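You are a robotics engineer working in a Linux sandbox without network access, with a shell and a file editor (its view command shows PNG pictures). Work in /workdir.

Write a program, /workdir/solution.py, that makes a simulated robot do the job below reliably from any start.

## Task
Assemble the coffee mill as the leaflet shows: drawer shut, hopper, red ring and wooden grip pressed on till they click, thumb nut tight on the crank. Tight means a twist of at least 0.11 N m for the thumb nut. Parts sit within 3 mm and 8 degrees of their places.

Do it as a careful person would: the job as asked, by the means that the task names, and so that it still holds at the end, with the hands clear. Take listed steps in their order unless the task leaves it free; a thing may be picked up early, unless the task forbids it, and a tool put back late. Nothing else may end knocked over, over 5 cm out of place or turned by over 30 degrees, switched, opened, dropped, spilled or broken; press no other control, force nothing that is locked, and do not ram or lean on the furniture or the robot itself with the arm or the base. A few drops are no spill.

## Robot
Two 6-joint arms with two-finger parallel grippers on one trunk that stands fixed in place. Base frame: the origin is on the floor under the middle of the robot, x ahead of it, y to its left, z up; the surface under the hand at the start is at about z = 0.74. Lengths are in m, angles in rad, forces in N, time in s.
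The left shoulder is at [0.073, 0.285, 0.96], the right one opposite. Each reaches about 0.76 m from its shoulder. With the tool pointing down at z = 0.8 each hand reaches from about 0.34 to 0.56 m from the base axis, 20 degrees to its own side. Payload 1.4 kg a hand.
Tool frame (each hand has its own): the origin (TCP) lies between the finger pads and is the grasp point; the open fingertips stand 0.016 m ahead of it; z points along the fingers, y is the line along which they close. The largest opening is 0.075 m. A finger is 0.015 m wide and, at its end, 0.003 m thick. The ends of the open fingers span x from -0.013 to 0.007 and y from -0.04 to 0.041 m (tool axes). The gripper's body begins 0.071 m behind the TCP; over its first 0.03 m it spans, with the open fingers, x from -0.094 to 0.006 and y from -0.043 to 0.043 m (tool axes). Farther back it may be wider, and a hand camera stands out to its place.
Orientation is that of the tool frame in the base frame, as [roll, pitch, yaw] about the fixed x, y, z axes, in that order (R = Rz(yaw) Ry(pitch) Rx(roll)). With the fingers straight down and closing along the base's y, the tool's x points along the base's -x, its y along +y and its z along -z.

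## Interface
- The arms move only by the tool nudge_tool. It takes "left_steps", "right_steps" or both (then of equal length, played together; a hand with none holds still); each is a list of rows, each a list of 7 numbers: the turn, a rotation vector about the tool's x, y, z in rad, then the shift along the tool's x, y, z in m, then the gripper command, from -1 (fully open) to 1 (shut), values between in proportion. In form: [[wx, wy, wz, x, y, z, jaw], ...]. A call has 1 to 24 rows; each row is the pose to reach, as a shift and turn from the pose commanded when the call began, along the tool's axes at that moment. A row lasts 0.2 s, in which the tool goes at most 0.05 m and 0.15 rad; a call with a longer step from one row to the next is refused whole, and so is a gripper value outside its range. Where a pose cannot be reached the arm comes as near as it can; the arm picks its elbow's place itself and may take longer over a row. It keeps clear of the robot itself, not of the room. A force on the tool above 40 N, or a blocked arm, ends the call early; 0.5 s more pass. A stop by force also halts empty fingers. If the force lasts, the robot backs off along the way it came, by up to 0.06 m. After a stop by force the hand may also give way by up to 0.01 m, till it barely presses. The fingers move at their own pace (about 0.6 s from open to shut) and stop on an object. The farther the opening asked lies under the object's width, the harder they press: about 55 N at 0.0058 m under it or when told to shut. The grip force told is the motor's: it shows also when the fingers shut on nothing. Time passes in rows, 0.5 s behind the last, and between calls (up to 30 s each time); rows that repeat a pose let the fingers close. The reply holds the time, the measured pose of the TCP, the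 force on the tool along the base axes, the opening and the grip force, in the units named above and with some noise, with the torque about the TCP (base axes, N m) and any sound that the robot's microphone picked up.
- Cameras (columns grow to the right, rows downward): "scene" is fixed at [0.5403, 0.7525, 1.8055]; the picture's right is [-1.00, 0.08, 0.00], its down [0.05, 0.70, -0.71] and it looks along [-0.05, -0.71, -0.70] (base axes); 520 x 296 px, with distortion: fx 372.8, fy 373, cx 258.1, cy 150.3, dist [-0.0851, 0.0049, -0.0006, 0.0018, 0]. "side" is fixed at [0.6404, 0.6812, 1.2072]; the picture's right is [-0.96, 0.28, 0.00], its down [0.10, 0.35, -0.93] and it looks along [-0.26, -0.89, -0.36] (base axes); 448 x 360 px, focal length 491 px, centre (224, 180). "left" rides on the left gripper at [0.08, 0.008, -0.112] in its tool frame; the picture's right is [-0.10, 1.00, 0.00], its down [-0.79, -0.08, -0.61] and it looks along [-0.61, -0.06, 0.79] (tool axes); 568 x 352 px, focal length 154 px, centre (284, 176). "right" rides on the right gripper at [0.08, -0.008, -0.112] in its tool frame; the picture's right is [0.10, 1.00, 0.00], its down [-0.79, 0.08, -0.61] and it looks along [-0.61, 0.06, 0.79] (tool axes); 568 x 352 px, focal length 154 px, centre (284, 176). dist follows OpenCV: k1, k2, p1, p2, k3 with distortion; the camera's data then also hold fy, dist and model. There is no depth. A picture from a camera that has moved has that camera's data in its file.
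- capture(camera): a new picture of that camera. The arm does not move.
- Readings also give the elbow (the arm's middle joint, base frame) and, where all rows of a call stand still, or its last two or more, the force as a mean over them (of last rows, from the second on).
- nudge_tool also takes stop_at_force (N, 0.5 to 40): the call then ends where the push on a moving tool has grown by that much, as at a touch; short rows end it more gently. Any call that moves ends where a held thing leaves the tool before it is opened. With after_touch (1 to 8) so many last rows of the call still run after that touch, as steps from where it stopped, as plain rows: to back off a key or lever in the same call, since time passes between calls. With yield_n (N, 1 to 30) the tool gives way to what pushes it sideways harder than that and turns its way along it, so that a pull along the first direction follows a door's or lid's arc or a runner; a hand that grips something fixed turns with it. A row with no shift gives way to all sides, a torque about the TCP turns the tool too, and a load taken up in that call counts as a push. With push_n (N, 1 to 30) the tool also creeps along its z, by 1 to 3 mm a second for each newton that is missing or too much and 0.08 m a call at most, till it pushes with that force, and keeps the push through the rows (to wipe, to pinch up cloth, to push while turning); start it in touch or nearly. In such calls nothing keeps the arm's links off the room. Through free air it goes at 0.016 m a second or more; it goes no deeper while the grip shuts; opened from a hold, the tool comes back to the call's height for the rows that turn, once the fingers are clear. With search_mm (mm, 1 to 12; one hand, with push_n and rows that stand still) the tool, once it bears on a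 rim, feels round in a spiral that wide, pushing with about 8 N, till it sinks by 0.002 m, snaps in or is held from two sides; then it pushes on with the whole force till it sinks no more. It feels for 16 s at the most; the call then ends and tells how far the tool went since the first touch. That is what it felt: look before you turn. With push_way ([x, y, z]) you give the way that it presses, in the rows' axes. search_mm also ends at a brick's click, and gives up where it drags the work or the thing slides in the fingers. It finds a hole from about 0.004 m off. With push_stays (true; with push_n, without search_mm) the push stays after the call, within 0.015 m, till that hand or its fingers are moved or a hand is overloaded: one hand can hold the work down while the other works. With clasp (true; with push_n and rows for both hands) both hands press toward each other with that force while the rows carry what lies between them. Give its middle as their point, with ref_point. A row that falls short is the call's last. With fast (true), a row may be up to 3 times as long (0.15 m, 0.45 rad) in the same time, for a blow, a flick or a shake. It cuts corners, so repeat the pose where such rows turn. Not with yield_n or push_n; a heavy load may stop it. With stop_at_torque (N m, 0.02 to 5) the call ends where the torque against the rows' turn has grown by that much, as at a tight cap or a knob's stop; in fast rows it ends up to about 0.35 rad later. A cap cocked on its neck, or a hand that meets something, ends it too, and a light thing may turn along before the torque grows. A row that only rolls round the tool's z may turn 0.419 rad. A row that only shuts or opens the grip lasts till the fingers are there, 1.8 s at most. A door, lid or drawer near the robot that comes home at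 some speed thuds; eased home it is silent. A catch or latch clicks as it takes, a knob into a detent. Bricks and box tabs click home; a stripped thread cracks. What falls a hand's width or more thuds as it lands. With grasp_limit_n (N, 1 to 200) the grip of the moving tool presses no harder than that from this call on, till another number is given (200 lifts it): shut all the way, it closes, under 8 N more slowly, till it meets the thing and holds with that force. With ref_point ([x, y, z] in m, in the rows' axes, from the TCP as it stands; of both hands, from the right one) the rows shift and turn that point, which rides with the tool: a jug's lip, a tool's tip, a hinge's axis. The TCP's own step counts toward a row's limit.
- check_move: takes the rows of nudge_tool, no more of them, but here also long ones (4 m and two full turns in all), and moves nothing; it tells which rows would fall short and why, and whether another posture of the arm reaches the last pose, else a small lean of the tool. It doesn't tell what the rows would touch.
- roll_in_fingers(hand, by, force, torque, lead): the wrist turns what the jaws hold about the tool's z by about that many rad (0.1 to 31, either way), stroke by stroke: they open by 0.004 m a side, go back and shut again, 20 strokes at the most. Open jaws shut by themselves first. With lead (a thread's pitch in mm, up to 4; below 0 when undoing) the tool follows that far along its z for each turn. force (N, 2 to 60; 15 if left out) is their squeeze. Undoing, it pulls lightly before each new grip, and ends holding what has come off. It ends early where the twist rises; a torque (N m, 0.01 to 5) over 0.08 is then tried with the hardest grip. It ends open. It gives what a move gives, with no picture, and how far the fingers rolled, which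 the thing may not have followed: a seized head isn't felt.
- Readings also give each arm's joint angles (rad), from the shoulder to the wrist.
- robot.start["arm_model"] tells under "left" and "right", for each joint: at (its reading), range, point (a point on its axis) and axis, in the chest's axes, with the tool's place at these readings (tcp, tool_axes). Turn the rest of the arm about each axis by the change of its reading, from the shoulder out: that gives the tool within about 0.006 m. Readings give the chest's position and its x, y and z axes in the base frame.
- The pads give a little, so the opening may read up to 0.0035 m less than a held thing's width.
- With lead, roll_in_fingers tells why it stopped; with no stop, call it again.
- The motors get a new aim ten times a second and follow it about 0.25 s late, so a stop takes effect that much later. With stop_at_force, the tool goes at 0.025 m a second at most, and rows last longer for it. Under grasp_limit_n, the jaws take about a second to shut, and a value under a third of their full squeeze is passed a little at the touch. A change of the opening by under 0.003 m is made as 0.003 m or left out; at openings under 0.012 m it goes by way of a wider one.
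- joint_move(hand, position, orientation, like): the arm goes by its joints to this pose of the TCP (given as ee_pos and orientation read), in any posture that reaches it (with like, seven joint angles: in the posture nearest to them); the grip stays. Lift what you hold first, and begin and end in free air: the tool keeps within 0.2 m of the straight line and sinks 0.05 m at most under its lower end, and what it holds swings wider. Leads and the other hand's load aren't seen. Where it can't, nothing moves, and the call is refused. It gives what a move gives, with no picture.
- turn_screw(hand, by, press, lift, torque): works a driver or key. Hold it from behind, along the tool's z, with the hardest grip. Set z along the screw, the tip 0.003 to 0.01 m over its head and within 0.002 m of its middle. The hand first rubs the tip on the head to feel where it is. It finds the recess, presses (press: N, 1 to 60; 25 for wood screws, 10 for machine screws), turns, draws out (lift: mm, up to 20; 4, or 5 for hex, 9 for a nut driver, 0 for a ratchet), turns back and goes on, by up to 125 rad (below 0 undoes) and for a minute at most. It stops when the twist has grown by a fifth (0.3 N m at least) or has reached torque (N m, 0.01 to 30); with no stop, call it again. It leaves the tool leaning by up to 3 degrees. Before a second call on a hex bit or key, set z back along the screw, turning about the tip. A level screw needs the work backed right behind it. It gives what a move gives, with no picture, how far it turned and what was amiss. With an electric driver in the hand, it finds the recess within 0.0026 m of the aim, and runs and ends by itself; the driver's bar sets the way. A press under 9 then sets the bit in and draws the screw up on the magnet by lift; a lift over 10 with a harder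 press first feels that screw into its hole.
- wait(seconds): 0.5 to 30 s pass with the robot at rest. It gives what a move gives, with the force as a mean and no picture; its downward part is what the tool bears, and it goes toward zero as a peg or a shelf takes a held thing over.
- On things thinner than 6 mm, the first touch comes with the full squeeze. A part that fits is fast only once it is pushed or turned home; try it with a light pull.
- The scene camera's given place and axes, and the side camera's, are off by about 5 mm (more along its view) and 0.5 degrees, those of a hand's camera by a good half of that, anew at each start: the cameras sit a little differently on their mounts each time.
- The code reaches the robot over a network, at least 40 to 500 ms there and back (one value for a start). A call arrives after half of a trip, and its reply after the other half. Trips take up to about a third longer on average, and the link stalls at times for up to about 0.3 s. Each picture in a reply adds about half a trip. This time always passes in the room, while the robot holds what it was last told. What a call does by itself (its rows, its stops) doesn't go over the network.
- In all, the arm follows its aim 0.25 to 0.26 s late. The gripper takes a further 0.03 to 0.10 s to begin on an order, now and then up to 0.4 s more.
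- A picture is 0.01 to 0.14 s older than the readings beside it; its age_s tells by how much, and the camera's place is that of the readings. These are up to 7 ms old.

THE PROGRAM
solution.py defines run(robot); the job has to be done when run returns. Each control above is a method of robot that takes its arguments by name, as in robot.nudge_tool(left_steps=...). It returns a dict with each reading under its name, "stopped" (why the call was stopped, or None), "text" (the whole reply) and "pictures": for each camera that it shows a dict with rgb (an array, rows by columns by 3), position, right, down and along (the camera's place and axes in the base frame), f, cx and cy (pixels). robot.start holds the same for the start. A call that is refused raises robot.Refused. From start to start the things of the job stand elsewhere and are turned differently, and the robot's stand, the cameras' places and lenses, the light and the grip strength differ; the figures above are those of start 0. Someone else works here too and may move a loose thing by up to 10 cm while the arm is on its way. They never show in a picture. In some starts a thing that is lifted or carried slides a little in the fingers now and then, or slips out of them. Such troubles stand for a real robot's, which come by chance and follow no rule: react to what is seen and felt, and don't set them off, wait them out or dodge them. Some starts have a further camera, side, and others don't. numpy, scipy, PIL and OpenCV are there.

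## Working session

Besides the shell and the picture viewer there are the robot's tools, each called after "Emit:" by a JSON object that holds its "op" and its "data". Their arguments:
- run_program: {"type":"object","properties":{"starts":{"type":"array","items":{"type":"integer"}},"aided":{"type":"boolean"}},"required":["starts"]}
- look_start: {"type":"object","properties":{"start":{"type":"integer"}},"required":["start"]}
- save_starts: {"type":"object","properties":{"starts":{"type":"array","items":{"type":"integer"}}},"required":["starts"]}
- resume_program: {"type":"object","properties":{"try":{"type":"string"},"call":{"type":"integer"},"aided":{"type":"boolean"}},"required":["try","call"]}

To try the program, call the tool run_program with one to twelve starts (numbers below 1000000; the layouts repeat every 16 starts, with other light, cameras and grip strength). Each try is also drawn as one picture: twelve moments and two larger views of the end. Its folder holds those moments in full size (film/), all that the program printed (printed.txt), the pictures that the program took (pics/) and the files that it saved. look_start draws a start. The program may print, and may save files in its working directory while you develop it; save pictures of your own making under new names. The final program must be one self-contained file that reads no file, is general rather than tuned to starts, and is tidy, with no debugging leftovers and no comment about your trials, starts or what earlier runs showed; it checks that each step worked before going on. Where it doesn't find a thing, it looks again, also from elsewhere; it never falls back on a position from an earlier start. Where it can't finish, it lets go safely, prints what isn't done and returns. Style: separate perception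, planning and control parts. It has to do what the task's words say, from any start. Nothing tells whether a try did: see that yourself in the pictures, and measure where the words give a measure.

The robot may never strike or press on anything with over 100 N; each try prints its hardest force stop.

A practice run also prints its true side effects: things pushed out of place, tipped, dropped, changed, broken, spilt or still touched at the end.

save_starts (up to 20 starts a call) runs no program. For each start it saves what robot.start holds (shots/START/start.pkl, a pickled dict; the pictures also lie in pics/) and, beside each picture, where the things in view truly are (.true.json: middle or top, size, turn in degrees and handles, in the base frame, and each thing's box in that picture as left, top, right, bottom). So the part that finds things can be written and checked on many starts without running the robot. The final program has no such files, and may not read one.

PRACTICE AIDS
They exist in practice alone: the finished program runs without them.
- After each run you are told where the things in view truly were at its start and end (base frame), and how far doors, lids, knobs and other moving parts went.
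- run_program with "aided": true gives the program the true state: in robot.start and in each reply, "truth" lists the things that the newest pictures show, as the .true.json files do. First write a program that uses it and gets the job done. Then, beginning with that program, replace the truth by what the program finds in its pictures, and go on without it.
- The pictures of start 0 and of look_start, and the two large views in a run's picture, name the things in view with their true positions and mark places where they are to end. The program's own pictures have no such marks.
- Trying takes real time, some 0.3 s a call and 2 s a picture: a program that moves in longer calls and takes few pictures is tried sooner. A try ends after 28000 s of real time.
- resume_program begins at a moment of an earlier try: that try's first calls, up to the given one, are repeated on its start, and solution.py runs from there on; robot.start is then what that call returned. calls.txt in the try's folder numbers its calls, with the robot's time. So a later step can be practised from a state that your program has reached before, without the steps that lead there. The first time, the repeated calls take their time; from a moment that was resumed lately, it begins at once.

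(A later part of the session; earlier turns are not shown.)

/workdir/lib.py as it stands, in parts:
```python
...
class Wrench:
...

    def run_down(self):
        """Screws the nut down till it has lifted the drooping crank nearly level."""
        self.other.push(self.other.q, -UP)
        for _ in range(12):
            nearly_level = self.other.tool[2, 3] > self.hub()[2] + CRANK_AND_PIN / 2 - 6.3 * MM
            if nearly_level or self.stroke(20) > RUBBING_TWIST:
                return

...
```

```bash
cd /workdir; for f in runs/0{36,37,38,39,40}_*/out.txt; do grep -q "tighten [lr]" $f && echo "$(echo $f | cut -c6-17) $(grep "catch_crank\|run_down\|twist \|tighten [lr]\|let_go_of\|turn_crank" $f | sed 's/.*\(catch\|run_down\|twist\|tighten\|let_go\|turn_cr\).*s-c \(\S*\).*/\1 \2/; s/twist //; s/catch/C/; s/run_down/R/; s/tighten/T/; s/let_go/L/; s/turn_cr/U/' | uniq | tr '\n' ' ')"; done | cut -c1-170
```

```text
036_start16/ -1 -3 C 0 0 1 0 R 0 0 1 0 -1 0 -1 0 -1 0 -1 0 -1 0 -1 0 -1 0 -1 0 T 0 L 0 
036_start18/ -1 C -1 -1 -2 0 -1 R -2 -1 -2 -1 -2 -1 -2 -3 -2 -3 -2 -3 -2 -3 T -3 L -4 L -3 
036_start19/ 0 -1 C 0 -1 0 -1 -2 R -1 -1 -2 -3 -2 -3 -2 -3 -2 -3 -2 -3 -2 T -2 L -2 L -3 
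036_start20/ 0 -2 C 0 0 -1 R -1 0 -1 -2 -1 -2 -1 -2 -1 -2 -3 -2 T -3 L -2 L -3 
036_start22/ 0 -1 C 0 -1 0 R 0 0 1 0 1 0 1 0 1 0 -2 -3 T -3 L -3 
036_start28/ -2 -3 C 0 0 1 R 0 0 1 0 1 0 -1 0 -1 0 -1 0 -1 -3 -4 -5 T -6 L -6 L -5 
036_start29/ -1 C 0 -1 0 -1 R -1 -1 0 -1 0 -1 0 -1 -2 -1 -2 -1 -2 T -1 L -1 L -2 
036_start33/ 0 -2 C 0 0 R 0 0 -1 0 -1 0 -1 0 -1 0 -1 0 -1 0 -1 0 -1 0 T 0 L -1 
038_start18/ -2 C 0 -1 0 -1 R -1 -1 -2 -1 -2 -5 T -5 -6 -5 -7 -9 -12 T -12 
038_start21/ 0 -1 C 0 0 1 R 1 1 2 1 -3 -6 T -6 -5 -7 -8 -11 -14 T -14 
038_start23/ 0 -1 C 0 0 -1 -2 -3 R -3 -2 -1 -2 -3 -2 -3 -2 -3 -2 -3 -4 -6 -7 T -7 -7 -8 -10 -13 T -13 
038_start24/ 0 C 0 -1 0 1 -1 0 -1 R -1 -1 0 -1 0 -1 -2 -3 -2 T -3 -3 -4 T -4 
038_start25/ -3 -2 C 0 -1 0 R 0 0 1 0 -1 T -1 0 -1 -2 T -2 
038_start28/ 0 -2 C 0 0 -1 -2 R -2 -2 -1 -2 -1 -2 -1 -2 -1 -2 -1 -2 -1 -2 -1 -2 T -3 -2 -3 -4 T -5 
039_start40/ 0 -1 C 0 0 R 0 0 -1 0 -1 0 -1 0 -1 0 -1 0 -1 0 1 T 0 
039_start41/ -1 -3 C 0 0 -2 -3 R -3 -3 -2 -3 -2 -3 -2 -3 -2 -3 -2 -3 -2 -3 -4 -5 -6 -7 -8 T -8 
039_start42/ -2 C -1 0 R 0 -1 0 -1 0 -1 0 -1 0 -1 0 -1 -2 -1 0 -1 0 -1 0 T -1 
039_start43/ -1 -3 C 0 0 -1 -2 R -2 -2 -1 -2 -1 -2 -3 -4 -5 -4 -5 -6 -7 -8 T -8 
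039_start44/ -1 C 0 0 -1 0 -1 0 -1 R -1 -1 -2 -1 -2 -1 -2 -1 -2 -1 -2 -1 -2 -1 -2 -1 -2 -3 -2 -3 -2 -3 -4 T -4 
039_start45/ -2 C 0 0 R 0 -1 0 -1 0 -1 0 -1 0 -1 -2 T -2 
039_start46/ 0 -1 C 0 -1 0 -1 0 -1 R -1 -1 0 -1 0 -1 -2 -3 -2 -3 -4 -5 -6 -7 -8 -9 -10 -11 -12 -13 T -14 
039_start47/ -1 -2 C 0 0 1 2 R 2 1 0 -1 0 -1 0 -1 -2 -1 -2 -1 -2 -1 0 -1 T 0 
040_start40/ 0 C -1 0 -1 R -1 0 -1 0 -1 0 -1 0 -1 0 -1 0 -1 0 -1 0 -1 0 -1 -2 -3 -4 -3 -4 -5 -6 -7 -8 -10 -12 -13 -14 -16 T -16 L -16 L -15 U -15 
040_start42/ -1 0 R 0 0 -1 0 -1 0 -1 0 -1 0 -1 0 -1 0 -1 0 -1 0 -1 T -2 L -1 U -1 
040_start46/ 0 -1 C 0 -1 0 -1 R -1 -1 -2 -1 0 -1 0 -1 0 -1 0 -1 0 -1 0 -1 0 -1 0 -1 -2 T -2 L -2 U -2 
040_start47/ 0 C -1 0 -1 R 0 0 1 0 -1 0 -1 0 1 0 -1 0 -1 0 -1 0 -1 0 -1 0 -1 T -1 L -1 U -1 
040_start48/ 0 -3 C 0 0 -1 R -1 -1 0 -1 0 -1 0 -1 0 -1 0 -1 0 -1 0 -1 0 -1 -2 -3 -2 -3 -4 -6 -8 -10 -11 -13 -14 -15 T -15 L -14 U -14 
040_start49/ -1 C 0 -1 0 R 0 0 -1 0 -1 0 -1 0 -1 0 -1 0 -1 0 -1 0 -1 0 -1 0 -1 -2 T -2 L -2 L -1 U -2 
040_start50/ 0 C 0 -1 0 R -1 0 -1 0 -1 0 -1 0 -1 0 -1 -2 -3 -4 -5 -6 -7 -8 -9 -11 -12 -14 T -13 L -13 L -14 U -14 
040_start51/ 0 -2 C 0 0 -1 0 R 0 0 -1 0 -1 0 -1 0 -1 0 -1 T -1 L -1 U -1 
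040_start53/ 0 -1 C 0 0 R 0 0 1 0 1 0 -1 0 -1 0 -1 0 -1 0 -1 -2 T -1 L -2 
```

```bash
cd /workdir && cmp solution.py v/final_046.py && echo same; ls src; cat build.sh; wc -l src/*; diff -r src src_046 | head -200
```

```text
same
a_geometry.py
b_shapes.py
c_tracking.py
d_finding.py
e_planning.py
f_control.py
g_handling.py
h_assembly.py
#!/bin/bash
# usage: build.sh [extra files...]  -> solution.py (and lib.py without the extras)
cat src/[a-z]_*.py > lib.py
cat lib.py "$@" > solution.py
   383 src/a_geometry.py
   120 src/b_shapes.py
   476 src/c_tracking.py
   418 src/d_finding.py
   417 src/e_planning.py
   130 src/f_control.py
   353 src/g_handling.py
   518 src/h_assembly.py
  2815 total
diff -r src/e_planning.py src_046/e_planning.py
84c84
< LEAST_ROOM, TRAVEL_GAP, ARM_GAP, HOLD_GAP, RAKE_GAPS = 0.09, 30 * MM, 15 * MM, 5 * MM, (2 * MM, 24 * MM)
---
> LEAST_ROOM, TRAVEL_GAP, ARM_GAP, RAKE_GAP, HOLD_GAP = 0.09, 30 * MM, 15 * MM, 10 * MM, 5 * MM
248,258c248,250
<         """The hand, and two tool poses, for moving a thing with shut fingers from where it can't be gripped."""
<         world, shape, place, random, plans = self.world, SHAPES[name], self.world.pose(name), self.random, []
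<         middle, top = apply(place, shape.middle), apply(place, shape.corners)[:, 2].max() - TABLE_Z
<         ways = rot_z(np.arange(0, 360, 10) * DEG)[..., 0]
<         draws = shift(RAKE_WAY * np.linspace(0, 1, 8)[:, None, None] * ways)
<         room = gaps([(shape, T @ place) for T in draws[2:]], world.thing_bodies([name]), 20 * MM).clip(-10 * MM)
<         reach = np.min([norm((middle + RAKE_WAY * ways - ARM_BASE[hand])[:, :2]) for hand in HANDS], axis=0)
<         way_costs = np.where(world.on_table(middle + 2 * RAKE_WAY * ways[:, None]),
<                              100 * ((reach - 0.38) ** 2 - room), np.inf)
<         heading, tilt, roll = grid(ALL_ROUND * DEG, np.arange(0, 67, 11) * DEG, np.arange(-90, 91, 45) * DEG)
<         axes = tool_axes(heading, tilt) @ rot_z(roll)
---
>         """The hand, and two tool poses, for drawing a thing away with shut fingers from where it can't be gripped."""
>         world, shape, place, plans = self.world, SHAPES[name], self.world.pose(name), []
>         middle, top = apply(place, shape.middle)[:2], apply(place, shape.corners)[:, 2].max() - TABLE_Z
264,269c256,260
<             in_reach = joint_room(world.joints_for(hand, pose(axes, middle) @ BACK_OFF)) > LEAST_ROOM
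<             count = 40000 * in_reach.any()
<             R, way = random.choice(axes[in_reach], count), random.integers(len(ways), size=count)
<             behind, height = random.uniform([-shape.radius, 0.25 * top], [shape.radius + 0.025, top], (count, 2)).T
<             start = pose(R, np.c_[middle[:2] - behind[:, None] * ways[way, :2], TABLE_Z + 3 * MM + height]
<                          - 16 * MM * R[..., 2])
---
>             heading, tilt, roll, beyond, height = grid(
>                 bearing(hand, middle) + ALL_ROUND * DEG, np.arange(0, 67, 11) * DEG, np.array([-90, 0, 90]) * DEG,
>                 np.arange(-shape.radius, shape.radius + 0.025, 4 * MM), np.linspace(0.25, 1, 7) * top + 3 * MM)
>             away, R = rot_z(heading)[..., 0], tool_axes(heading, tilt) @ rot_z(roll)
>             start = pose(R, [*middle, TABLE_Z] + beyond[:, None] * away + np.outer(height, UP) - 16 * MM * R[..., 2])
270a262
>             some = some[world.on_table(np.r_[middle, 0] - 2 * RAKE_WAY * away[some, None])]
272,275c264,270
<             some = some[touches(shift(6 * MM * ways[way[some]] - 2 * MM * UP) @ start[some])]
<             tools, way = draws[:, way[some]] @ start[some], way[some]
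<             cost = way_costs[way] + height[some] / top + 0.5 * R[some, 2, 2] - touches(raised(tools[1], 4 * MM))
<             best = cost.argsort()[:1000]
---
>             some = some[touches(shift(-6 * MM * away[some] - 2 * MM * UP) @ start[some])]
>             draw = shift(-RAKE_WAY * np.linspace(0, 1, 8)[:, None, None] * away[some])
>             hooked = touches(draw[1] @ raised(start[some], 4 * MM))
>             hindered = gaps([(shape, T @ place) for T in draw[2:]], world.thing_bodies([name]), 20 * MM).clip(0)
>             cost = (height[some] / top + 0.3 * tilt[some] ** 2 - hooked - 100 * hindered
>                     + 10 * np.abs(norm((draw[-1] @ place)[:, :2, 3] - ARM_BASE[hand][:2]) - 0.38))
>             best = cost.argsort()[:300]
277,279c272,274
<                 tools = tools[:, best]
<                 cost = cost[best] + self.ease(hand, [*tools, *raised(tools[[0, -1]], LIFT)], 0.0, [name], (), RAKE_GAPS)
<                 plans.append((cost.min(), hand, *tools[[0, -1], cost.argmin()]))
---
>                 way = draw[:, best] @ start[some[best]]
>                 cost = cost[best] + self.ease(hand, [*way, *raised(way[[0, -1]], LIFT)], 0.0, [name], least=RAKE_GAP)
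>                 plans.append((cost.min(), hand, *way[[0, -1], cost.argmin()]))
374c369
<     def ease(self, hand, tools, opening, touching, keep_clear=(), least_and_ample=(HOLD_GAP, 12 * MM)):
---
>     def ease(self, hand, tools, opening, touching, keep_clear=(), least=HOLD_GAP):
376,383c371,378
<         q, (least, ample) = self.world.joints_for(hand, np.array(tools)), least_and_ample
<         room = joint_room(q).min(0)
<         gap = np.where(room > LEAST_ROOM, np.inf, 0)
<         for row in q:
<             if (free := gap > least).any():
<                 gap[free] = np.minimum(gap[free], self.clearance(hand, row[free], opening, touching, None, True,
<                                                                  keep_clear))
<         return np.where(gap > least, 10 * np.maximum(0.16 - room, 0) + 100 * np.maximum(ample - gap, 0), np.inf)
---
>         q = self.world.joints_for(hand, np.array(tools))
>         room, gap = joint_room(q).min(0), np.zeros(q.shape[1])
>         if (room > LEAST_ROOM).any():
>             gap[room > LEAST_ROOM] = np.min([
>                 self.clearance(hand, row[room > LEAST_ROOM], opening, touching, None, True, keep_clear)
>                 for row in q], axis=0)
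>         cost = 10 * np.maximum(0.16 - room, 0) + 100 * np.maximum(2.4 * least - gap, 0)
>         return np.where(gap > least, cost, np.inf)
diff -r src/h_assembly.py src_046/h_assembly.py
369,370c369
<         if (left > (5 if seat.clicks else 2.5) * MM or self.is_beside_seat(name)
<                 or seat.clicks and name != "grip" and not arm.press_home()):
---
>         if left > (5 if seat.clicks else 2.5) * MM or seat.clicks and name != "grip" and not arm.press_home():
378,389d376
< 
<     def is_beside_seat(self, name):
<         """Whether the held part has gone down beside its seat. The crank turns freely, and may have given way."""
<         handler, seat = self.handler, SEATS[name]
<         if "snap" in handler.held.arm.heard:
<             return False
<         if seat.base == "crank":
<             self.world.loosen("crank", spread(0, 0, 0, 4))
<             handler.check_hold(OTHER[handler.held.arm.hand])
<             if handler.lookout.match("crank", 0) < WELL_SEEN:
<                 return True
<         return norm(self.offset(name, seat.base, np.array(seat.point) * MM)[:2]) > 7 * MM
```

```bash
cd /workdir && cat exp/x9.py; wc -l exp/dbg.py; cat s.sh; ./build.sh exp/dbg.py exp/x9.py && python -c "import solution" && echo ok
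```

```text
STOP_AT="fit the burr"
hook(Planner,"rake",after=lambda s,r,n: say("RAKE",r[0],"tilt %.0f"%np.degrees(np.arccos(-r[1][2,2])),apply(inv(s.world.pose(n))@r[1],[0,0,.016])*1e3,versus(n)))
hook(Handler,"rake",after=lambda s,r,n: say("raked",Spy.truth[n]["centre"],Spy.truth[n]["yaw"]))
106 exp/dbg.py
#!/bin/bash
for d in runs/$1; do echo "== $d"; grep "PRINT\|>>\|VERDICT\|run_down\|tighten [lr]\|pinch\|centre_sq\|turn_crank\|look_for\|wall\|Error\|DROPPED\|RAKE\|raked${2:+\\|$2}" $d/out.txt | grep -v 'heard: snap\|>> stopped' | sed 's/  */ /g; s/PRINT //; s/Setback in trying to/!!/; s/box \[.*//; s/; the commanded.*//' | uniq -f1 | cut -c1-${W:-200}; done
ok
```

```bash
cd /workdir && cat src/h_assembly.py
```

```text
# ======================================================================================
# Assembly
# ======================================================================================

# Where a part ends on its base (mm), the turns (degrees) in which it fits, the heights above
# its seat (mm) at which it is brought into line, and whether it is pressed on till it clicks.
Seat = namedtuple("Seat", "base point turns stops clicks")
SEATS = {
    "burr": Seat("box", (0, 0, 84.4), ALONG_X, (17,), False),
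    "shaft": Seat("box", (0, 0, 58), ALL_ROUND[::2], (54, 32), False),
    "hopper": Seat("box", (0, 0, 84.4), ALONG_X, (108, 60), True),
    "ring": Seat("shaft", (0, 0, 88), ALL_ROUND, (42,), True),
    "crank": Seat("shaft", (0, 0, 101.5), ALONG_X + ALONG_Y, (27,), False),
    "nut": Seat("shaft", (0, 0, 111.5), ALL_ROUND, (16.5,), False),
    "grip": Seat("crank", (CRANK_LENGTH, 0, 10.1), ALL_ROUND, (19,), True),
}
DRAWER_HOME, DRAWER_KNOB = np.array([0, -20.5, 9.8]) * MM, np.array([0, -65, 30]) * MM
THREAD_START, THREAD_PITCH, STROKE = 5.5 * MM, 0.8 * MM, 210 * DEG
TIGHT, RUNNING_TWIST, RUBBING_TWIST = 0.11, 0.13, 0.22
CRANK_AND_PIN, CRANK_AND_GRIP = 23.5 * MM, 46.5 * MM
DROOPS = np.array([0, 5, 10]) * DEG


def is_tight(twists):
    """Whether the wrist's readings have leapt by well over the twist asked, or lie that far over mere rubbing."""
    leap = np.mean(twists[-2:]) - np.mean(twists[-5:-3])
    excess = np.array(twists[-10:]) - RUBBING_TWIST
    return leap > 1.5 * TIGHT or excess[-3:].mean() > 1.2 * TIGHT or excess.mean() > 0.45 * TIGHT


class Wrench:
    """Work on the shaft: one hand turns it by the nut from above, the other lies flat and holds the crank."""

    def __init__(self, handler, crank_disturbed):
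        self.handler, self.world, self.planner = handler, handler.world, handler.planner
        if crank_disturbed:
            self.look_for_crank()
        hub = self.hub()
        pin_height = np.clip((self.crank_end(18 * MM) - hub)[2], 6 * MM, 12 * MM)
        for hand in HANDS[::-1]:
            self.backstop = self.planner.backstop(OTHER[hand], hub + pin_height * UP)
            if self.backstop is not None and self.planner.reaches_over(hand, hub + 55 * MM * UP):
                break
        else:
            raise NoWay("the nut's place is out of reach")
        self.arm, self.other = handler.arms[hand], handler.arms[OTHER[hand]]
        self.first = bearing(hand, hub) + STROKE / 2
        self.heading, self.height, self.has_crank = self.first, 0.0, False

    def hub(self):
        return apply(self.world.pose("shaft"), np.array(SEATS["crank"].point) * MM)

    def axis(self, height):
        """The point of the shaft's axis that far above the nut's seat."""
        return apply(self.world.pose("shaft"), np.array(SEATS["nut"].point) * MM) + height * UP

    def crank_end(self, height):
        return apply(self.world.pose("crank"), [CRANK_LENGTH * MM, 0, height])

    def crank_is_at_hand(self):
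        return norm((self.crank_end(0) - self.backstop[:3, 3])[:2]) < 45 * MM

    def tools(self, headings):
        return pose(tool_axes(headings, 0.0), self.axis(self.height + 19 * MM))

    def come_to(self, arm, opening, target, before, name="box"):
        """Brings a hand to a pose at a part of the mill, with a look from the pose before it."""
        self.handler.travel(arm, arm.joints_for(before), opening)
        arm.settle(before, 2 * MM, 1)
        on_part = inv(self.world.pose(name)) @ target
        self.handler.look(*HANDS)
        if self.handler.lookout.match("crank") < HARDLY_SEEN:
            raise Setback("the crank has turned away")
        target = self.world.pose(name) @ on_part
        arm.slide(target, 5 * MM)
        if arm.settle(target, MM, 1) > 6 * MM:
            raise Setback("something is in the %s hand's way" % arm.hand)
        arm.settle(target, MM, 3)

    def block(self):
        """Lays the flat hand across the crank's way, or takes hold of the crank if it is there already."""
        if self.crank_is_at_hand():
            return self.take_crank()
        self.come_to(self.other, NEARLY_SHUT, self.backstop, raised(self.backstop, LIFT))

    def come_to_nut(self):
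        self.heading = self.first
        self.come_to(self.arm, 44 * MM, self.tools(self.first), raised(self.tools(self.first), LIFT))

    def twist(self):
        """The clockwise twist (N m) that the turning wrist reads, with its own friction."""
        return self.world.readings[self.arm.hand + "_wrist_torque"][2]

    def turn_to(self, heading, force=0 * UP):
        arm, fast = self.arm, abs(heading - self.heading) > 3
        headings = np.linspace(self.heading, heading, int(abs(heading - self.heading) / (0.31 if fast else 0.1)) + 3)
        self.heading = heading
        arm.play([arm.aim, *arm.leading_aims(self.tools(headings[1:]), force)], fast)

    def regrip(self, tolerance=1.2 * MM):
        self.arm.set_jaw(36 * MM)
        self.turn_to(self.first)
        self.arm.settle(self.tools(self.first), tolerance, 2)

    def stroke(self, squeeze, force=0 * UP):
        """A long turn with fingers that slip if the nut sticks; tells the twist at its end."""
        self.arm.set_jaw(0, squeeze)
        self.turn_to(self.first - STROKE, force)
        twist = self.twist()
        self.height = max(self.height - THREAD_PITCH * STROKE / (2 * np.pi), 0)
        self.regrip(2.5 * MM)
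        return twist

    def pinch(self, thickness, squeeze, keep_clear=()):
        """Takes the crank's end between the flat fingers."""
        opening = min(thickness + 28 * MM, FULL_OPENING)
        target = self.planner.pinch(self.other.hand, self.crank_end(thickness / 2), opening, keep_clear)
        self.world.loosen("crank", spread(0, 0, 0, 2))
        self.come_to(self.other, opening, target, target @ BACK_OFF, "crank")
        self.other.set_jaw(0, squeeze)
        self.other.play([self.other.aim] * 8)
        if abs(self.other.opening - thickness) > 6 * MM:
            raise Setback("the fingers didn't get the crank's end")

    def take_crank(self):
        turning = raised(self.tools(self.first - np.linspace(0, STROKE, 10)), (self.crank_end(0) - self.hub())[2])
        sweep = [piece for q in self.arm.joints_for(turning)
                 for piece in self.world.arm_shapes(self.arm.hand, q, 36 * MM)]
        self.pinch(CRANK_AND_PIN, 20, sweep)
        self.has_crank = True

    def catch_crank(self):
        """The turning nut drags the crank round to the flat hand, which then takes hold of it."""
        for _ in range(7):
            self.find_crank(DROOPS)
            if self.crank_is_at_hand():
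                self.other.slide(self.other.tool @ BACK_OFF)
                return self.take_crank()
            self.stroke(8)
        raise Setback("the crank doesn't come round to the hand")

    def run_down(self):
        """Screws the nut down till it has lifted the drooping crank nearly level."""
        self.other.push(self.other.q, -UP)
        for _ in range(12):
            nearly_level = self.other.tool[2, 3] > self.hub()[2] + CRANK_AND_PIN / 2 - 6.3 * MM
            if nearly_level or self.stroke(20) > RUBBING_TWIST:
                return

    def lean(self, force):
        """Bears down on the crank's end, toward the shaft's foot, so that the shaft doesn't prise the hopper off."""
        way = self.world.pose("shaft")[:3, 3] - self.other.tool[:3, 3]
        self.other.push(self.other.q, force * way / -way[2])

    def tighten(self):
        """Short turns with the full grip. The square has play in the crank; leaning binds it and keeps it straight."""
        out = unit((self.other.tool[:3, 3] - self.hub()) * [1, 1, 0])
        counterforce, twists = 3 * np.cross(out, UP) - 4 * UP, [RUNNING_TWIST] * 5
        for _ in range(6):
            self.arm.open_to(0)
            self.lean(9.5)
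            while not is_tight(twists):
                step, needed = (2, 2) if max(twists[-2:]) > RUNNING_TWIST + 0.05 else (4, 15)
                if self.heading < self.first - STROKE + needed * DEG:
                    break
                self.turn_to(self.heading - step * DEG, counterforce)
                twists.append(self.twist())
                if self.other.opening < CRANK_AND_PIN / 3:
                    raise Setback("the crank has left the hand")
            self.arm.bear(0)
            self.lean(4)
            self.arm.open_to(44 * MM)
            if is_tight(twists):
                return
            self.regrip()
        raise Setback("the nut doesn't get tight")

    def let_go_of_crank(self):
        self.other.bear(0)
        self.other.open_to(self.other.opening + 26 * MM)
        self.other.slide(self.other.tool @ BACK_OFF)

    def find_crank(self, droops=(0,)):
        """The crank's direction, wherever it has been turned to."""
        world, lookout, finder = self.world, self.handler.lookout, self.handler.lookout.finder
        world.forget("crank")
        world.loosen("box", spread(3, 0, 0, 2))
        try:
            views = self.handler.look(*HANDS)
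        finally:
            world.put("crank", shift(self.hub()), np.ones(6), world.things["box"])
        places = [finder.best_turn("crank", views, np.arange(0, 360, 5) * DEG, droop=droop) for droop in droops]
        place = places[finder.outline_scores("crank", views, places).argmax()]
        world.put("crank", place, spread(0.5, 0.5, len(droops), 4), world.things["box"])
        lookout.matches = {"crank": 0, **world.follow(views)}
        if lookout.match("crank") < WELL_SEEN:
            raise Setback("the crank can't be made out")

    def look_for_crank(self):
        """Finds the crank from a fresh viewpoint."""
        handler = self.handler
        arm = self.planner.random.choice(handler.free_arms())
        handler.park(handler.arms[OTHER[arm.hand]])
        handler.travel(arm, self.planner.viewpoint(arm.hand, self.hub(), self.world.group("box"), 0.7), FULL_OPENING)
        self.find_crank(DROOPS)

    def turn_crank(self, direction):
        """Turns shaft and crank clockwise by the nut, till the crank points that way."""
        def still_to_turn():
            turn = (yaw_of(self.world.pose("crank")) - direction() + 2.5 * DEG) % (2 * np.pi) - 2.5 * DEG
            return turn if turn > 2.5 * DEG else 0

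        if not still_to_turn():
            return
        self.handler.park(self.other)
        self.come_to_nut()
        for _ in range(7):
            self.find_crank()
            if not (turn := still_to_turn()):
                return self.arm.slide(raised(self.arm.tool, LIFT))
            self.regrip()
            self.arm.set_jaw(0, 16)
            self.turn_to(self.first - min(turn if turn < 20 * DEG else turn - 6 * DEG, 170 * DEG))
            self.arm.open_to(44 * MM)
        raise Setback("the crank doesn't point the right way")


class Assembly:
    """The steps of the leaflet. Each checks its result, and can be begun again after a setback."""

    def __init__(self, handler):
        self.handler, self.world, self.planner = handler, handler.world, handler.planner
        self.site = self.wrench = None
        self.grip_clicked = False

    def steps(self):
        """What is to be done, the part that it needs, and how."""
        fits = [("fit the " + name, name, functools.partial(self.fit, name))
                for name in ("burr", "shaft", "hopper", "ring", "crank")]
        return [("look over the table", None, self.handler.take_stock), ("stand the box ready", "box", self.stand_box),
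                ("find the box's opening", "box", self.handler.find_opening),
                ("shut the drawer", "drawer", self.fit_drawer), *fits, ("tighten the nut", "nut", self.fit_nut),
                ("put the grip on", "grip", self.fit_grip), ("press the grip home", "box", self.press_grip),
                ("point the crank", "box", self.point_crank)]

    def stand_box(self):
        """Stands the box where both hands reach over it."""
        for _ in range(8):
            if (self.site is not None
                    and norm(difference(self.world.pose("box"), self.site) * [1, 1, 1, 0, 0, 0.1]) < 0.025):
                return
            plan, in_way = self.planner.site()
            if in_way and not self.world.holder("box"):
                name = self.handler.held.name if self.handler.held else in_way[0]
                self.handler.move(name, self.planner.stopover(name, None,
                                                              [(room, plan.goal) for room in rooms_against(name)]))
            else:
                if self.handler.held and not self.world.holder("box"):
                    self.handler.put_away()
                self.handler.move("box", plan)
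                self.site = plan.goal
        raise Setback("no room for the box")

    def offset(self, name, base, point):
        """Where a part is from a point of its base, along the base's axes."""
        return (inv(self.world.pose(base)) @ self.world.pose(name))[:3, 3] - point

    def fit_drawer(self):
        if "drawer" not in self.world.group("box"):
            self.stand_box()
            self.start_drawer()
        self.shut_drawer()

    def start_drawer(self):
        handler, world = self.handler, self.world

        def place(out, above=0.0):
            nose_down = rot_x(-0.015 if out > 85 * MM else 0)
            return world.pose("box") @ pose(nose_down, DRAWER_HOME + [0, -out, above])

        handler.fetch("drawer", (world.pose("box") @ DRAWER_MOUTH)[None], LIFT)
        arm = handler.held.arm
        handler.carry(place(114 * MM, 15 * MM))
        handler.align(lambda: place(109 * MM, 6 * MM), 3 * MM)
        handler.align(lambda: place(98.5 * MM, 5 * MM), MM)
        arm.slide(handler.tool_for(place(95.5 * MM, -MM)), 2 * MM)
        force, swing = world.pose("box")[:3, 1] - UP, np.array([2 * MM, 0, 0, 0, 0.03, 0.01])
        for squeeze in (FULL_SQUEEZE, GENTLE_SQUEEZE):
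            arm.set_jaw(0, squeeze)
            if handler.insert(place, 46 * MM, force, swing, (0, 59 * MM, 0)) < 55 * MM:
                break
        else:
            arm.open_to(0)
            arm.slide(handler.tool_for(place(112 * MM, 2 * MM)), 3 * MM)
            raise Setback("the drawer sticks")
        arm.bear(0)
        handler.release(world.pose("drawer"), spread(1.5, 3, 3, 2), "box")

    def shut_drawer(self):
        handler, world = self.handler, self.world
        hand, R = self.planner.poke(world.pose("box"), apply(world.pose("box"), DRAWER_HOME + DRAWER_KNOB))
        arm = handler.arms[hand]

        def at_knob(out, above=0.0):
            return pose(R, apply(world.pose("box"), DRAWER_HOME + DRAWER_KNOB + [0, -out, above]))

        handler.park(handler.arms[OTHER[hand]])
        arm.open_to(0)
        for force in (4, 7, 10):
            before = 14 * MM - self.offset("drawer", "box", DRAWER_HOME)[1]
            handler.travel(arm, arm.joints_for(at_knob(before, 45 * MM)))
            arm.slide(at_knob(before))
            arm.settle(at_knob(before), 1.5 * MM)
            arm.slide(at_knob(8 * MM), 4 * MM)
            arm.slide(at_knob(0), MM)
            arm.push(arm.joints_for(at_knob(0)), force * world.pose("box")[:3, 1])
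            pushed = world.pose("box") @ shift((inv(world.pose("box")) @ arm.tool)[1, 3] * np.eye(3)[1])
            arm.slide(at_knob(25 * MM, 5 * MM))
            arm.slide(at_knob(25 * MM, 50 * MM))
            world.loosen("box", spread(1.5, 0, 0, 1))
            world.put("drawer", pushed @ shift([0, -DRAWER_KNOB[1], DRAWER_HOME[2]]), spread(1.5, 0.5, 0.5, 0.5),
                      world.things["box"])
            handler.look(*HANDS)
            if self.offset("drawer", "box", DRAWER_HOME)[1] > -1.5 * MM:
                return
        raise Setback("the drawer isn't shut")

    def seat_poses(self, name):
        seat = SEATS[name]
        return pose(rot_z(np.array(seat.turns) * DEG), np.array(seat.point) * MM)

    def fit(self, name):
        if name not in self.world.group("box"):
            self.put_on(name)
        self.check_seated(name)

    def put_on(self, name):
        handler, world, seat = self.handler, self.world, SEATS[name]
        mill, stops = world.group("box"), np.array(seat.stops) * MM
        if name == "burr":
            self.stand_box()
        choices = self.seat_poses(name)
        home = choices[handler.fetch(name, world.pose(seat.base) @ choices, stops[0] + 14 * MM, mill)]
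        arm = handler.held.arm

        def place(height):
            T = world.pose(seat.base) @ raised(home, height)
            if name == "hopper" and height > 20 * MM:
                T[:2, 3] = apply(world.pose("shaft"), [0, 0, 0.12])[:2]
            return T

        handler.carry(place(stops[0] + 14 * MM))
        meeting = apply(place(stops[-1]), [0, 0, 30 * MM if name in ("hopper", "shaft") else 0])
        handler.watch(meeting, [name, *mill], [place(height) for height in (0, 0.05, 0.1)])
        if name not in ROUND and handler.lookout.mend_spin(name, handler.check_hold(OTHER[arm.hand]), 2):
            raise Setback("the %s is turned in the fingers" % name)
        for height in stops[:-1]:
            handler.align(functools.partial(place, height), 2 * MM, OTHER[arm.hand])
            arm.slide(handler.tool_for(place(stops[-1] + 2 * MM)), 5 * MM)
        handler.align(functools.partial(place, stops[-1]), 0.6 * MM, OTHER[arm.hand])
        if name == "grip" and handler.lookout.match("crank", 0) < WELL_SEEN:
            raise Setback("the crank has turned away")
        arm.heard = ""
        swing = np.array([2.5 * MM, 2.5 * MM, 0, 0, 0, 0.18 if name == "crank" else 0.025])
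        left = handler.insert(place, (1.5 if seat.clicks else 0.5) * MM, -1.5 * UP, swing)
        if name == "burr" and 2.5 * MM < left < 8 * MM:
            handler.let_sink()
            left = handler.insert(place, 0.5 * MM, -1.5 * UP, swing)
        if (left > (5 if seat.clicks else 2.5) * MM or self.is_beside_seat(name)
                or seat.clicks and name != "grip" and not arm.press_home()):
            arm.slide(handler.tool_for(place(stops[0])), 4 * MM)
            raise Setback("the %s doesn't go home" % name)
        arm.bear(0)
        self.grip_clicked = name == "grip" and "snap" in arm.heard
        turned = difference(world.pose(name), place(0)) * [0, 0, 0, 0, 0, 1]
        sigma = spread(0.5, 0.7, 5 if name == "crank" else 0.7, 2)
        handler.release(twisted(place(0), turned), sigma, "crank" if name == "grip" else "box", 50 * MM)

    def is_beside_seat(self, name):
        """Whether the held part has gone down beside its seat. The crank turns freely, and may have given way."""
        handler, seat = self.handler, SEATS[name]
        if "snap" in handler.held.arm.heard:
            return False
        if seat.base == "crank":
            self.world.loosen("crank", spread(0, 0, 0, 4))
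            handler.check_hold(OTHER[handler.held.arm.hand])
            if handler.lookout.match("crank", 0) < WELL_SEEN:
                return True
        return norm(self.offset(name, seat.base, np.array(seat.point) * MM)[:2]) > 7 * MM

    def check_seated(self, name):
        self.world.loosen("box", spread(0.5, 0, 0, 0.3))
        self.handler.look(*HANDS)
        if self.handler.lookout.matches.get(name, 1) < 0.3:
            self.handler.write_off(name)
            raise Setback("the %s isn't on its seat" % name)

    def fit_nut(self):
        handler, world = self.handler, self.world
        self.wrench = wrench = Wrench(handler, self.wrench is not None)
        if "nut" in world.group("box"):
            handler.park(wrench.arm)
            wrench.height = np.clip((world.pose("nut")[:3, 3] - wrench.axis(0))[2], 0, THREAD_START)
            wrench.block()
            wrench.come_to_nut()
        else:
            self.start_nut()
        if not wrench.has_crank:
            wrench.catch_crank()
        wrench.run_down()
        wrench.tighten()
        wrench.let_go_of_crank()
        world.put("nut", shift(wrench.axis(0)), spread(0.4, 1.5, 0.5, 1), world.things["box"])
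        wrench.find_crank()
        if self.offset("nut", "shaft", np.array(SEATS["nut"].point) * MM)[2] > 2.5 * MM:
            raise Setback("the nut isn't down")
        for arm in (wrench.arm, wrench.other):
            arm.slide(raised(arm.tool, LIFT))

    def start_nut(self):
        handler, world, wrench = self.handler, self.world, self.wrench
        handler.fetch("nut", world.pose("shaft") @ self.seat_poses("nut"), 28 * MM, world.group("box"),
                      [wrench.arm.hand])

        def place(height):
            T = shift(wrench.axis(height))
            return T @ pose(rot_z(wrench.first + np.pi - yaw_of(handler.tool_for(T))))

        handler.park(wrench.arm)
        wrench.block()
        handler.carry(place(28 * MM))
        handler.align(functools.partial(place, SEATS["nut"].stops[0] * MM), 0.6 * MM, wrench.other.hand)
        swing = np.array([1.5 * MM, 1.5 * MM, 0, 0, 0, 0])
        if handler.insert(place, THREAD_START + 0.5 * MM, -UP, swing) > THREAD_START + 2.5 * MM:
            raise Setback("the nut doesn't go over the shaft's end")
        world.put("nut", world.pose("nut"), spread(0.3, 3, 0.3, 1), world.things["box"])
        handler.held, wrench.arm.load, wrench.height = None, 0.0, THREAD_START
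        wrench.stroke(8, -1.5 * UP)
        wrench.stroke(8)

    def keep_track_of_crank(self):
        if self.handler.lookout.match("crank") < WELL_SEEN:
            self.wrench.look_for_crank()

    def fit_grip(self):
        self.keep_track_of_crank()
        if "grip" not in self.world.group("box"):
            self.world.loosen("crank", spread(0, 0, 0, 5))
            self.put_on("grip")
        self.world.loosen("crank", spread(0, 0, 0, 3))
        self.check_seated("grip")

    def press_grip(self):
        """Squeezes the wooden grip and the crank's end together, so that nothing levers on the shaft."""
        wrench = self.wrench
        self.keep_track_of_crank()
        if not wrench.crank_is_at_hand():
            wrench.turn_crank(lambda: np.arctan2(*(wrench.backstop[:3, 3] - wrench.hub())[1::-1]))
        self.handler.park(wrench.arm)
        wrench.other.heard = ""
        try:
            wrench.pinch(CRANK_AND_GRIP, 40)
        finally:
            self.grip_clicked |= "snap" in wrench.other.heard
        if not self.grip_clicked:
            raise Setback("the grip hasn't clicked")
        wrench.let_go_of_crank()

    def point_crank(self):
        """The leaflet shows the crank along the box's x."""
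        self.keep_track_of_crank()
        self.wrench.turn_crank(lambda: yaw_of(self.world.pose("box")))


ATTEMPTS = 12


def attempt(handler, task, part, step, troubles):
    """Tries one step till it has worked; tells whether it has."""
    for count in range(ATTEMPTS):
        try:
            if count:
                handler.recover()
            if part:
                handler.find_missing()
                if not handler.world.known >= {part, "box"}:
                    raise Setback("not found: " + ", ".join(handler.world.missing()))
            step()
            return True
        except troubles as trouble:
            print("Setback in trying to %s: %s" % (task, trouble))
    return False


def let_go(handler, troubles):
    """Sets down what is held and takes the hands away."""
    for count in range(3):
        with contextlib.suppress(*troubles):
            if count or handler.held:
                handler.recover()
            if handler.held:
                handler.put_away()
            for arm in handler.arms.values():
                handler.park(arm)
            return


def run(robot):
    troubles = (Setback, robot.Refused)
    handler = Handler(robot)
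    to_do = Assembly(handler).steps()
    while to_do and attempt(handler, *to_do[0], troubles):
        del to_do[0]
    let_go(handler, troubles)
    not_done = [task for task, _, _ in to_do]
    if any(arm.heard_a_pop for arm in handler.arms.values()):
        not_done.append("press home the part that was heard to pop off")
    print("Not done: " + ", ".join(not_done) if not_done else "The mill is assembled.")
```

Emit:
{"op": "run_program", "data": {"starts": [7,23,39,55], "aided": true}}

```text
start 7: the program ran to its end; ended at 285 s after 136 calls; force stops 0; side effects: none; picture: runs/047_start7/film.png
truly, at the start (base frame, m): mill box middle [0.494, -0.118, 0.788], turned 152.0 degrees; grounds drawer middle [0.769, -0.125, 0.762], turned -127.0 degrees; ring burr middle [0.665, -0.245, 0.75], turned 32.0 degrees; burr shaft middle [0.669, -0.043, 0.807], turned -124.0 degrees; crank middle [0.547, -0.311, 0.752], turned -71.0 degrees; bean hopper middle [0.338, -0.38, 0.77], turned 135.0 degrees; grind ring middle [0.45, -0.273, 0.747], turned 33.0 degrees; thumb nut middle [0.464, -0.548, 0.749], turned -58.0 degrees; wooden grip middle [0.56, -0.416, 0.758], turned -158.0 degrees
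truly, at the end (base frame, m): mill box middle [0.324, -0.03, 0.788], turned 135.0 degrees; grounds drawer middle [0.338, -0.015, 0.772], turned 135.0 degrees; ring burr middle [0.665, -0.245, 0.75], turned 32.0 degrees; burr shaft middle [0.669, -0.043, 0.807], turned -124.0 degrees; crank middle [0.547, -0.311, 0.752], turned -71.0 degrees; bean hopper middle [0.338, -0.38, 0.77], turned 135.0 degrees; grind ring middle [0.45, -0.273, 0.747], turned 33.0 degrees; thumb nut middle [0.464, -0.548, 0.749], turned -58.0 degrees; wooden grip middle [0.56, -0.416, 0.758], turned -158.0 degrees; shaft block middle [0.669, -0.043, 0.751], turned -124.0 degrees

start 23: the program ran to its end; ended at 155 s after 97 calls; force stops 0; side effects: none; picture: runs/047_start23/film.png
truly, at the start (base frame, m): mill box middle [0.494, -0.117, 0.788], turned 152.0 degrees; grounds drawer middle [0.769, -0.125, 0.762], turned -127.0 degrees; ring burr middle [0.665, -0.245, 0.75], turned 32.0 degrees; burr shaft middle [0.669, -0.043, 0.807], turned -124.0 degrees; crank middle [0.547, -0.311, 0.752], turned -71.0 degrees; bean hopper middle [0.338, -0.38, 0.77], turned 135.0 degrees; grind ring middle [0.45, -0.273, 0.747], turned 33.0 degrees; thumb nut middle [0.464, -0.548, 0.749], turned -58.0 degrees; wooden grip middle [0.56, -0.415, 0.758], turned -158.0 degrees
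truly, at the end (base frame, m): mill box middle [0.329, -0.028, 0.788], turned 135.0 degrees; grounds drawer middle [0.834, -0.051, 0.762], turned -129.0 degrees; ring burr middle [0.665, -0.245, 0.75], turned 32.0 degrees; burr shaft middle [0.669, -0.043, 0.807], turned -124.0 degrees; crank middle [0.547, -0.311, 0.752], turned -71.0 degrees; bean hopper middle [0.338, -0.38, 0.77], turned 135.0 degrees; grind ring middle [0.45, -0.273, 0.747], turned 33.0 degrees; thumb nut middle [0.464, -0.548, 0.749], turned -58.0 degrees; wooden grip middle [0.56, -0.415, 0.758], turned -158.0 degrees

start 39: the program ran to its end; ended at 379 s after 166 calls; force stops 0; side effects: none; picture: runs/047_start39/film.png
truly, at the start (base frame, m): mill box middle [0.494, -0.118, 0.788], turned 152.0 degrees; grounds drawer middle [0.769, -0.125, 0.762], turned -127.0 degrees; ring burr middle [0.665, -0.245, 0.75], turned 32.0 degrees; burr shaft middle [0.669, -0.043, 0.807], turned -124.0 degrees; crank middle [0.547, -0.311, 0.752], turned -71.0 degrees; bean hopper middle [0.338, -0.38, 0.77], turned 135.0 degrees; grind ring middle [0.45, -0.273, 0.747], turned 33.0 degrees; thumb nut middle [0.464, -0.548, 0.749], turned -58.0 degrees; wooden grip middle [0.56, -0.416, 0.758], turned -158.0 degrees
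truly, at the end (base frame, m): mill box middle [0.328, -0.022, 0.788], turned 135.0 degrees; grounds drawer middle [0.343, -0.008, 0.772], turned 135.0 degrees; ring burr middle [0.665, -0.245, 0.75], turned 32.0 degrees; burr shaft middle [0.669, -0.043, 0.807], turned -124.0 degrees; crank middle [0.547, -0.311, 0.752], turned -71.0 degrees; bean hopper middle [0.338, -0.38, 0.77], turned 135.0 degrees; grind ring middle [0.45, -0.273, 0.747], turned 33.0 degrees; thumb nut middle [0.464, -0.548, 0.749], turned -58.0 degrees; wooden grip middle [0.56, -0.416, 0.758], turned -158.0 degrees; shaft block middle [0.669, -0.043, 0.751], turned -124.0 degrees

start 55: the program ran to its end; ended at 328 s after 159 calls; force stops 0; side effects: none; picture: runs/047_start55/film.png
truly, at the start (base frame, m): mill box middle [0.494, -0.118, 0.788], turned 152.0 degrees; grounds drawer middle [0.769, -0.125, 0.762], turned -127.0 degrees; ring burr middle [0.665, -0.245, 0.75], turned 32.0 degrees; burr shaft middle [0.669, -0.043, 0.807], turned -124.0 degrees; crank middle [0.547, -0.311, 0.752], turned -71.0 degrees; bean hopper middle [0.338, -0.38, 0.77], turned 135.0 degrees; grind ring middle [0.45, -0.273, 0.747], turned 33.0 degrees; thumb nut middle [0.464, -0.548, 0.749], turned -58.0 degrees; wooden grip middle [0.56, -0.416, 0.758], turned -158.0 degrees
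truly, at the end (base frame, m): mill box middle [0.305, -0.046, 0.788], turned 134.0 degrees; grounds drawer middle [0.32, -0.032, 0.772], turned 134.0 degrees; ring burr middle [0.665, -0.245, 0.75], turned 32.0 degrees; burr shaft middle [0.669, -0.043, 0.807], turned -124.0 degrees; crank middle [0.547, -0.311, 0.752], turned -71.0 degrees; bean hopper middle [0.338, -0.38, 0.77], turned 135.0 degrees; grind ring middle [0.45, -0.273, 0.747], turned 33.0 degrees; thumb nut middle [0.464, -0.548, 0.749], turned -58.0 degrees; wooden grip middle [0.56, -0.416, 0.758], turned -158.0 degrees; shaft block middle [0.669, -0.043, 0.751], turned -124.0 degrees
```

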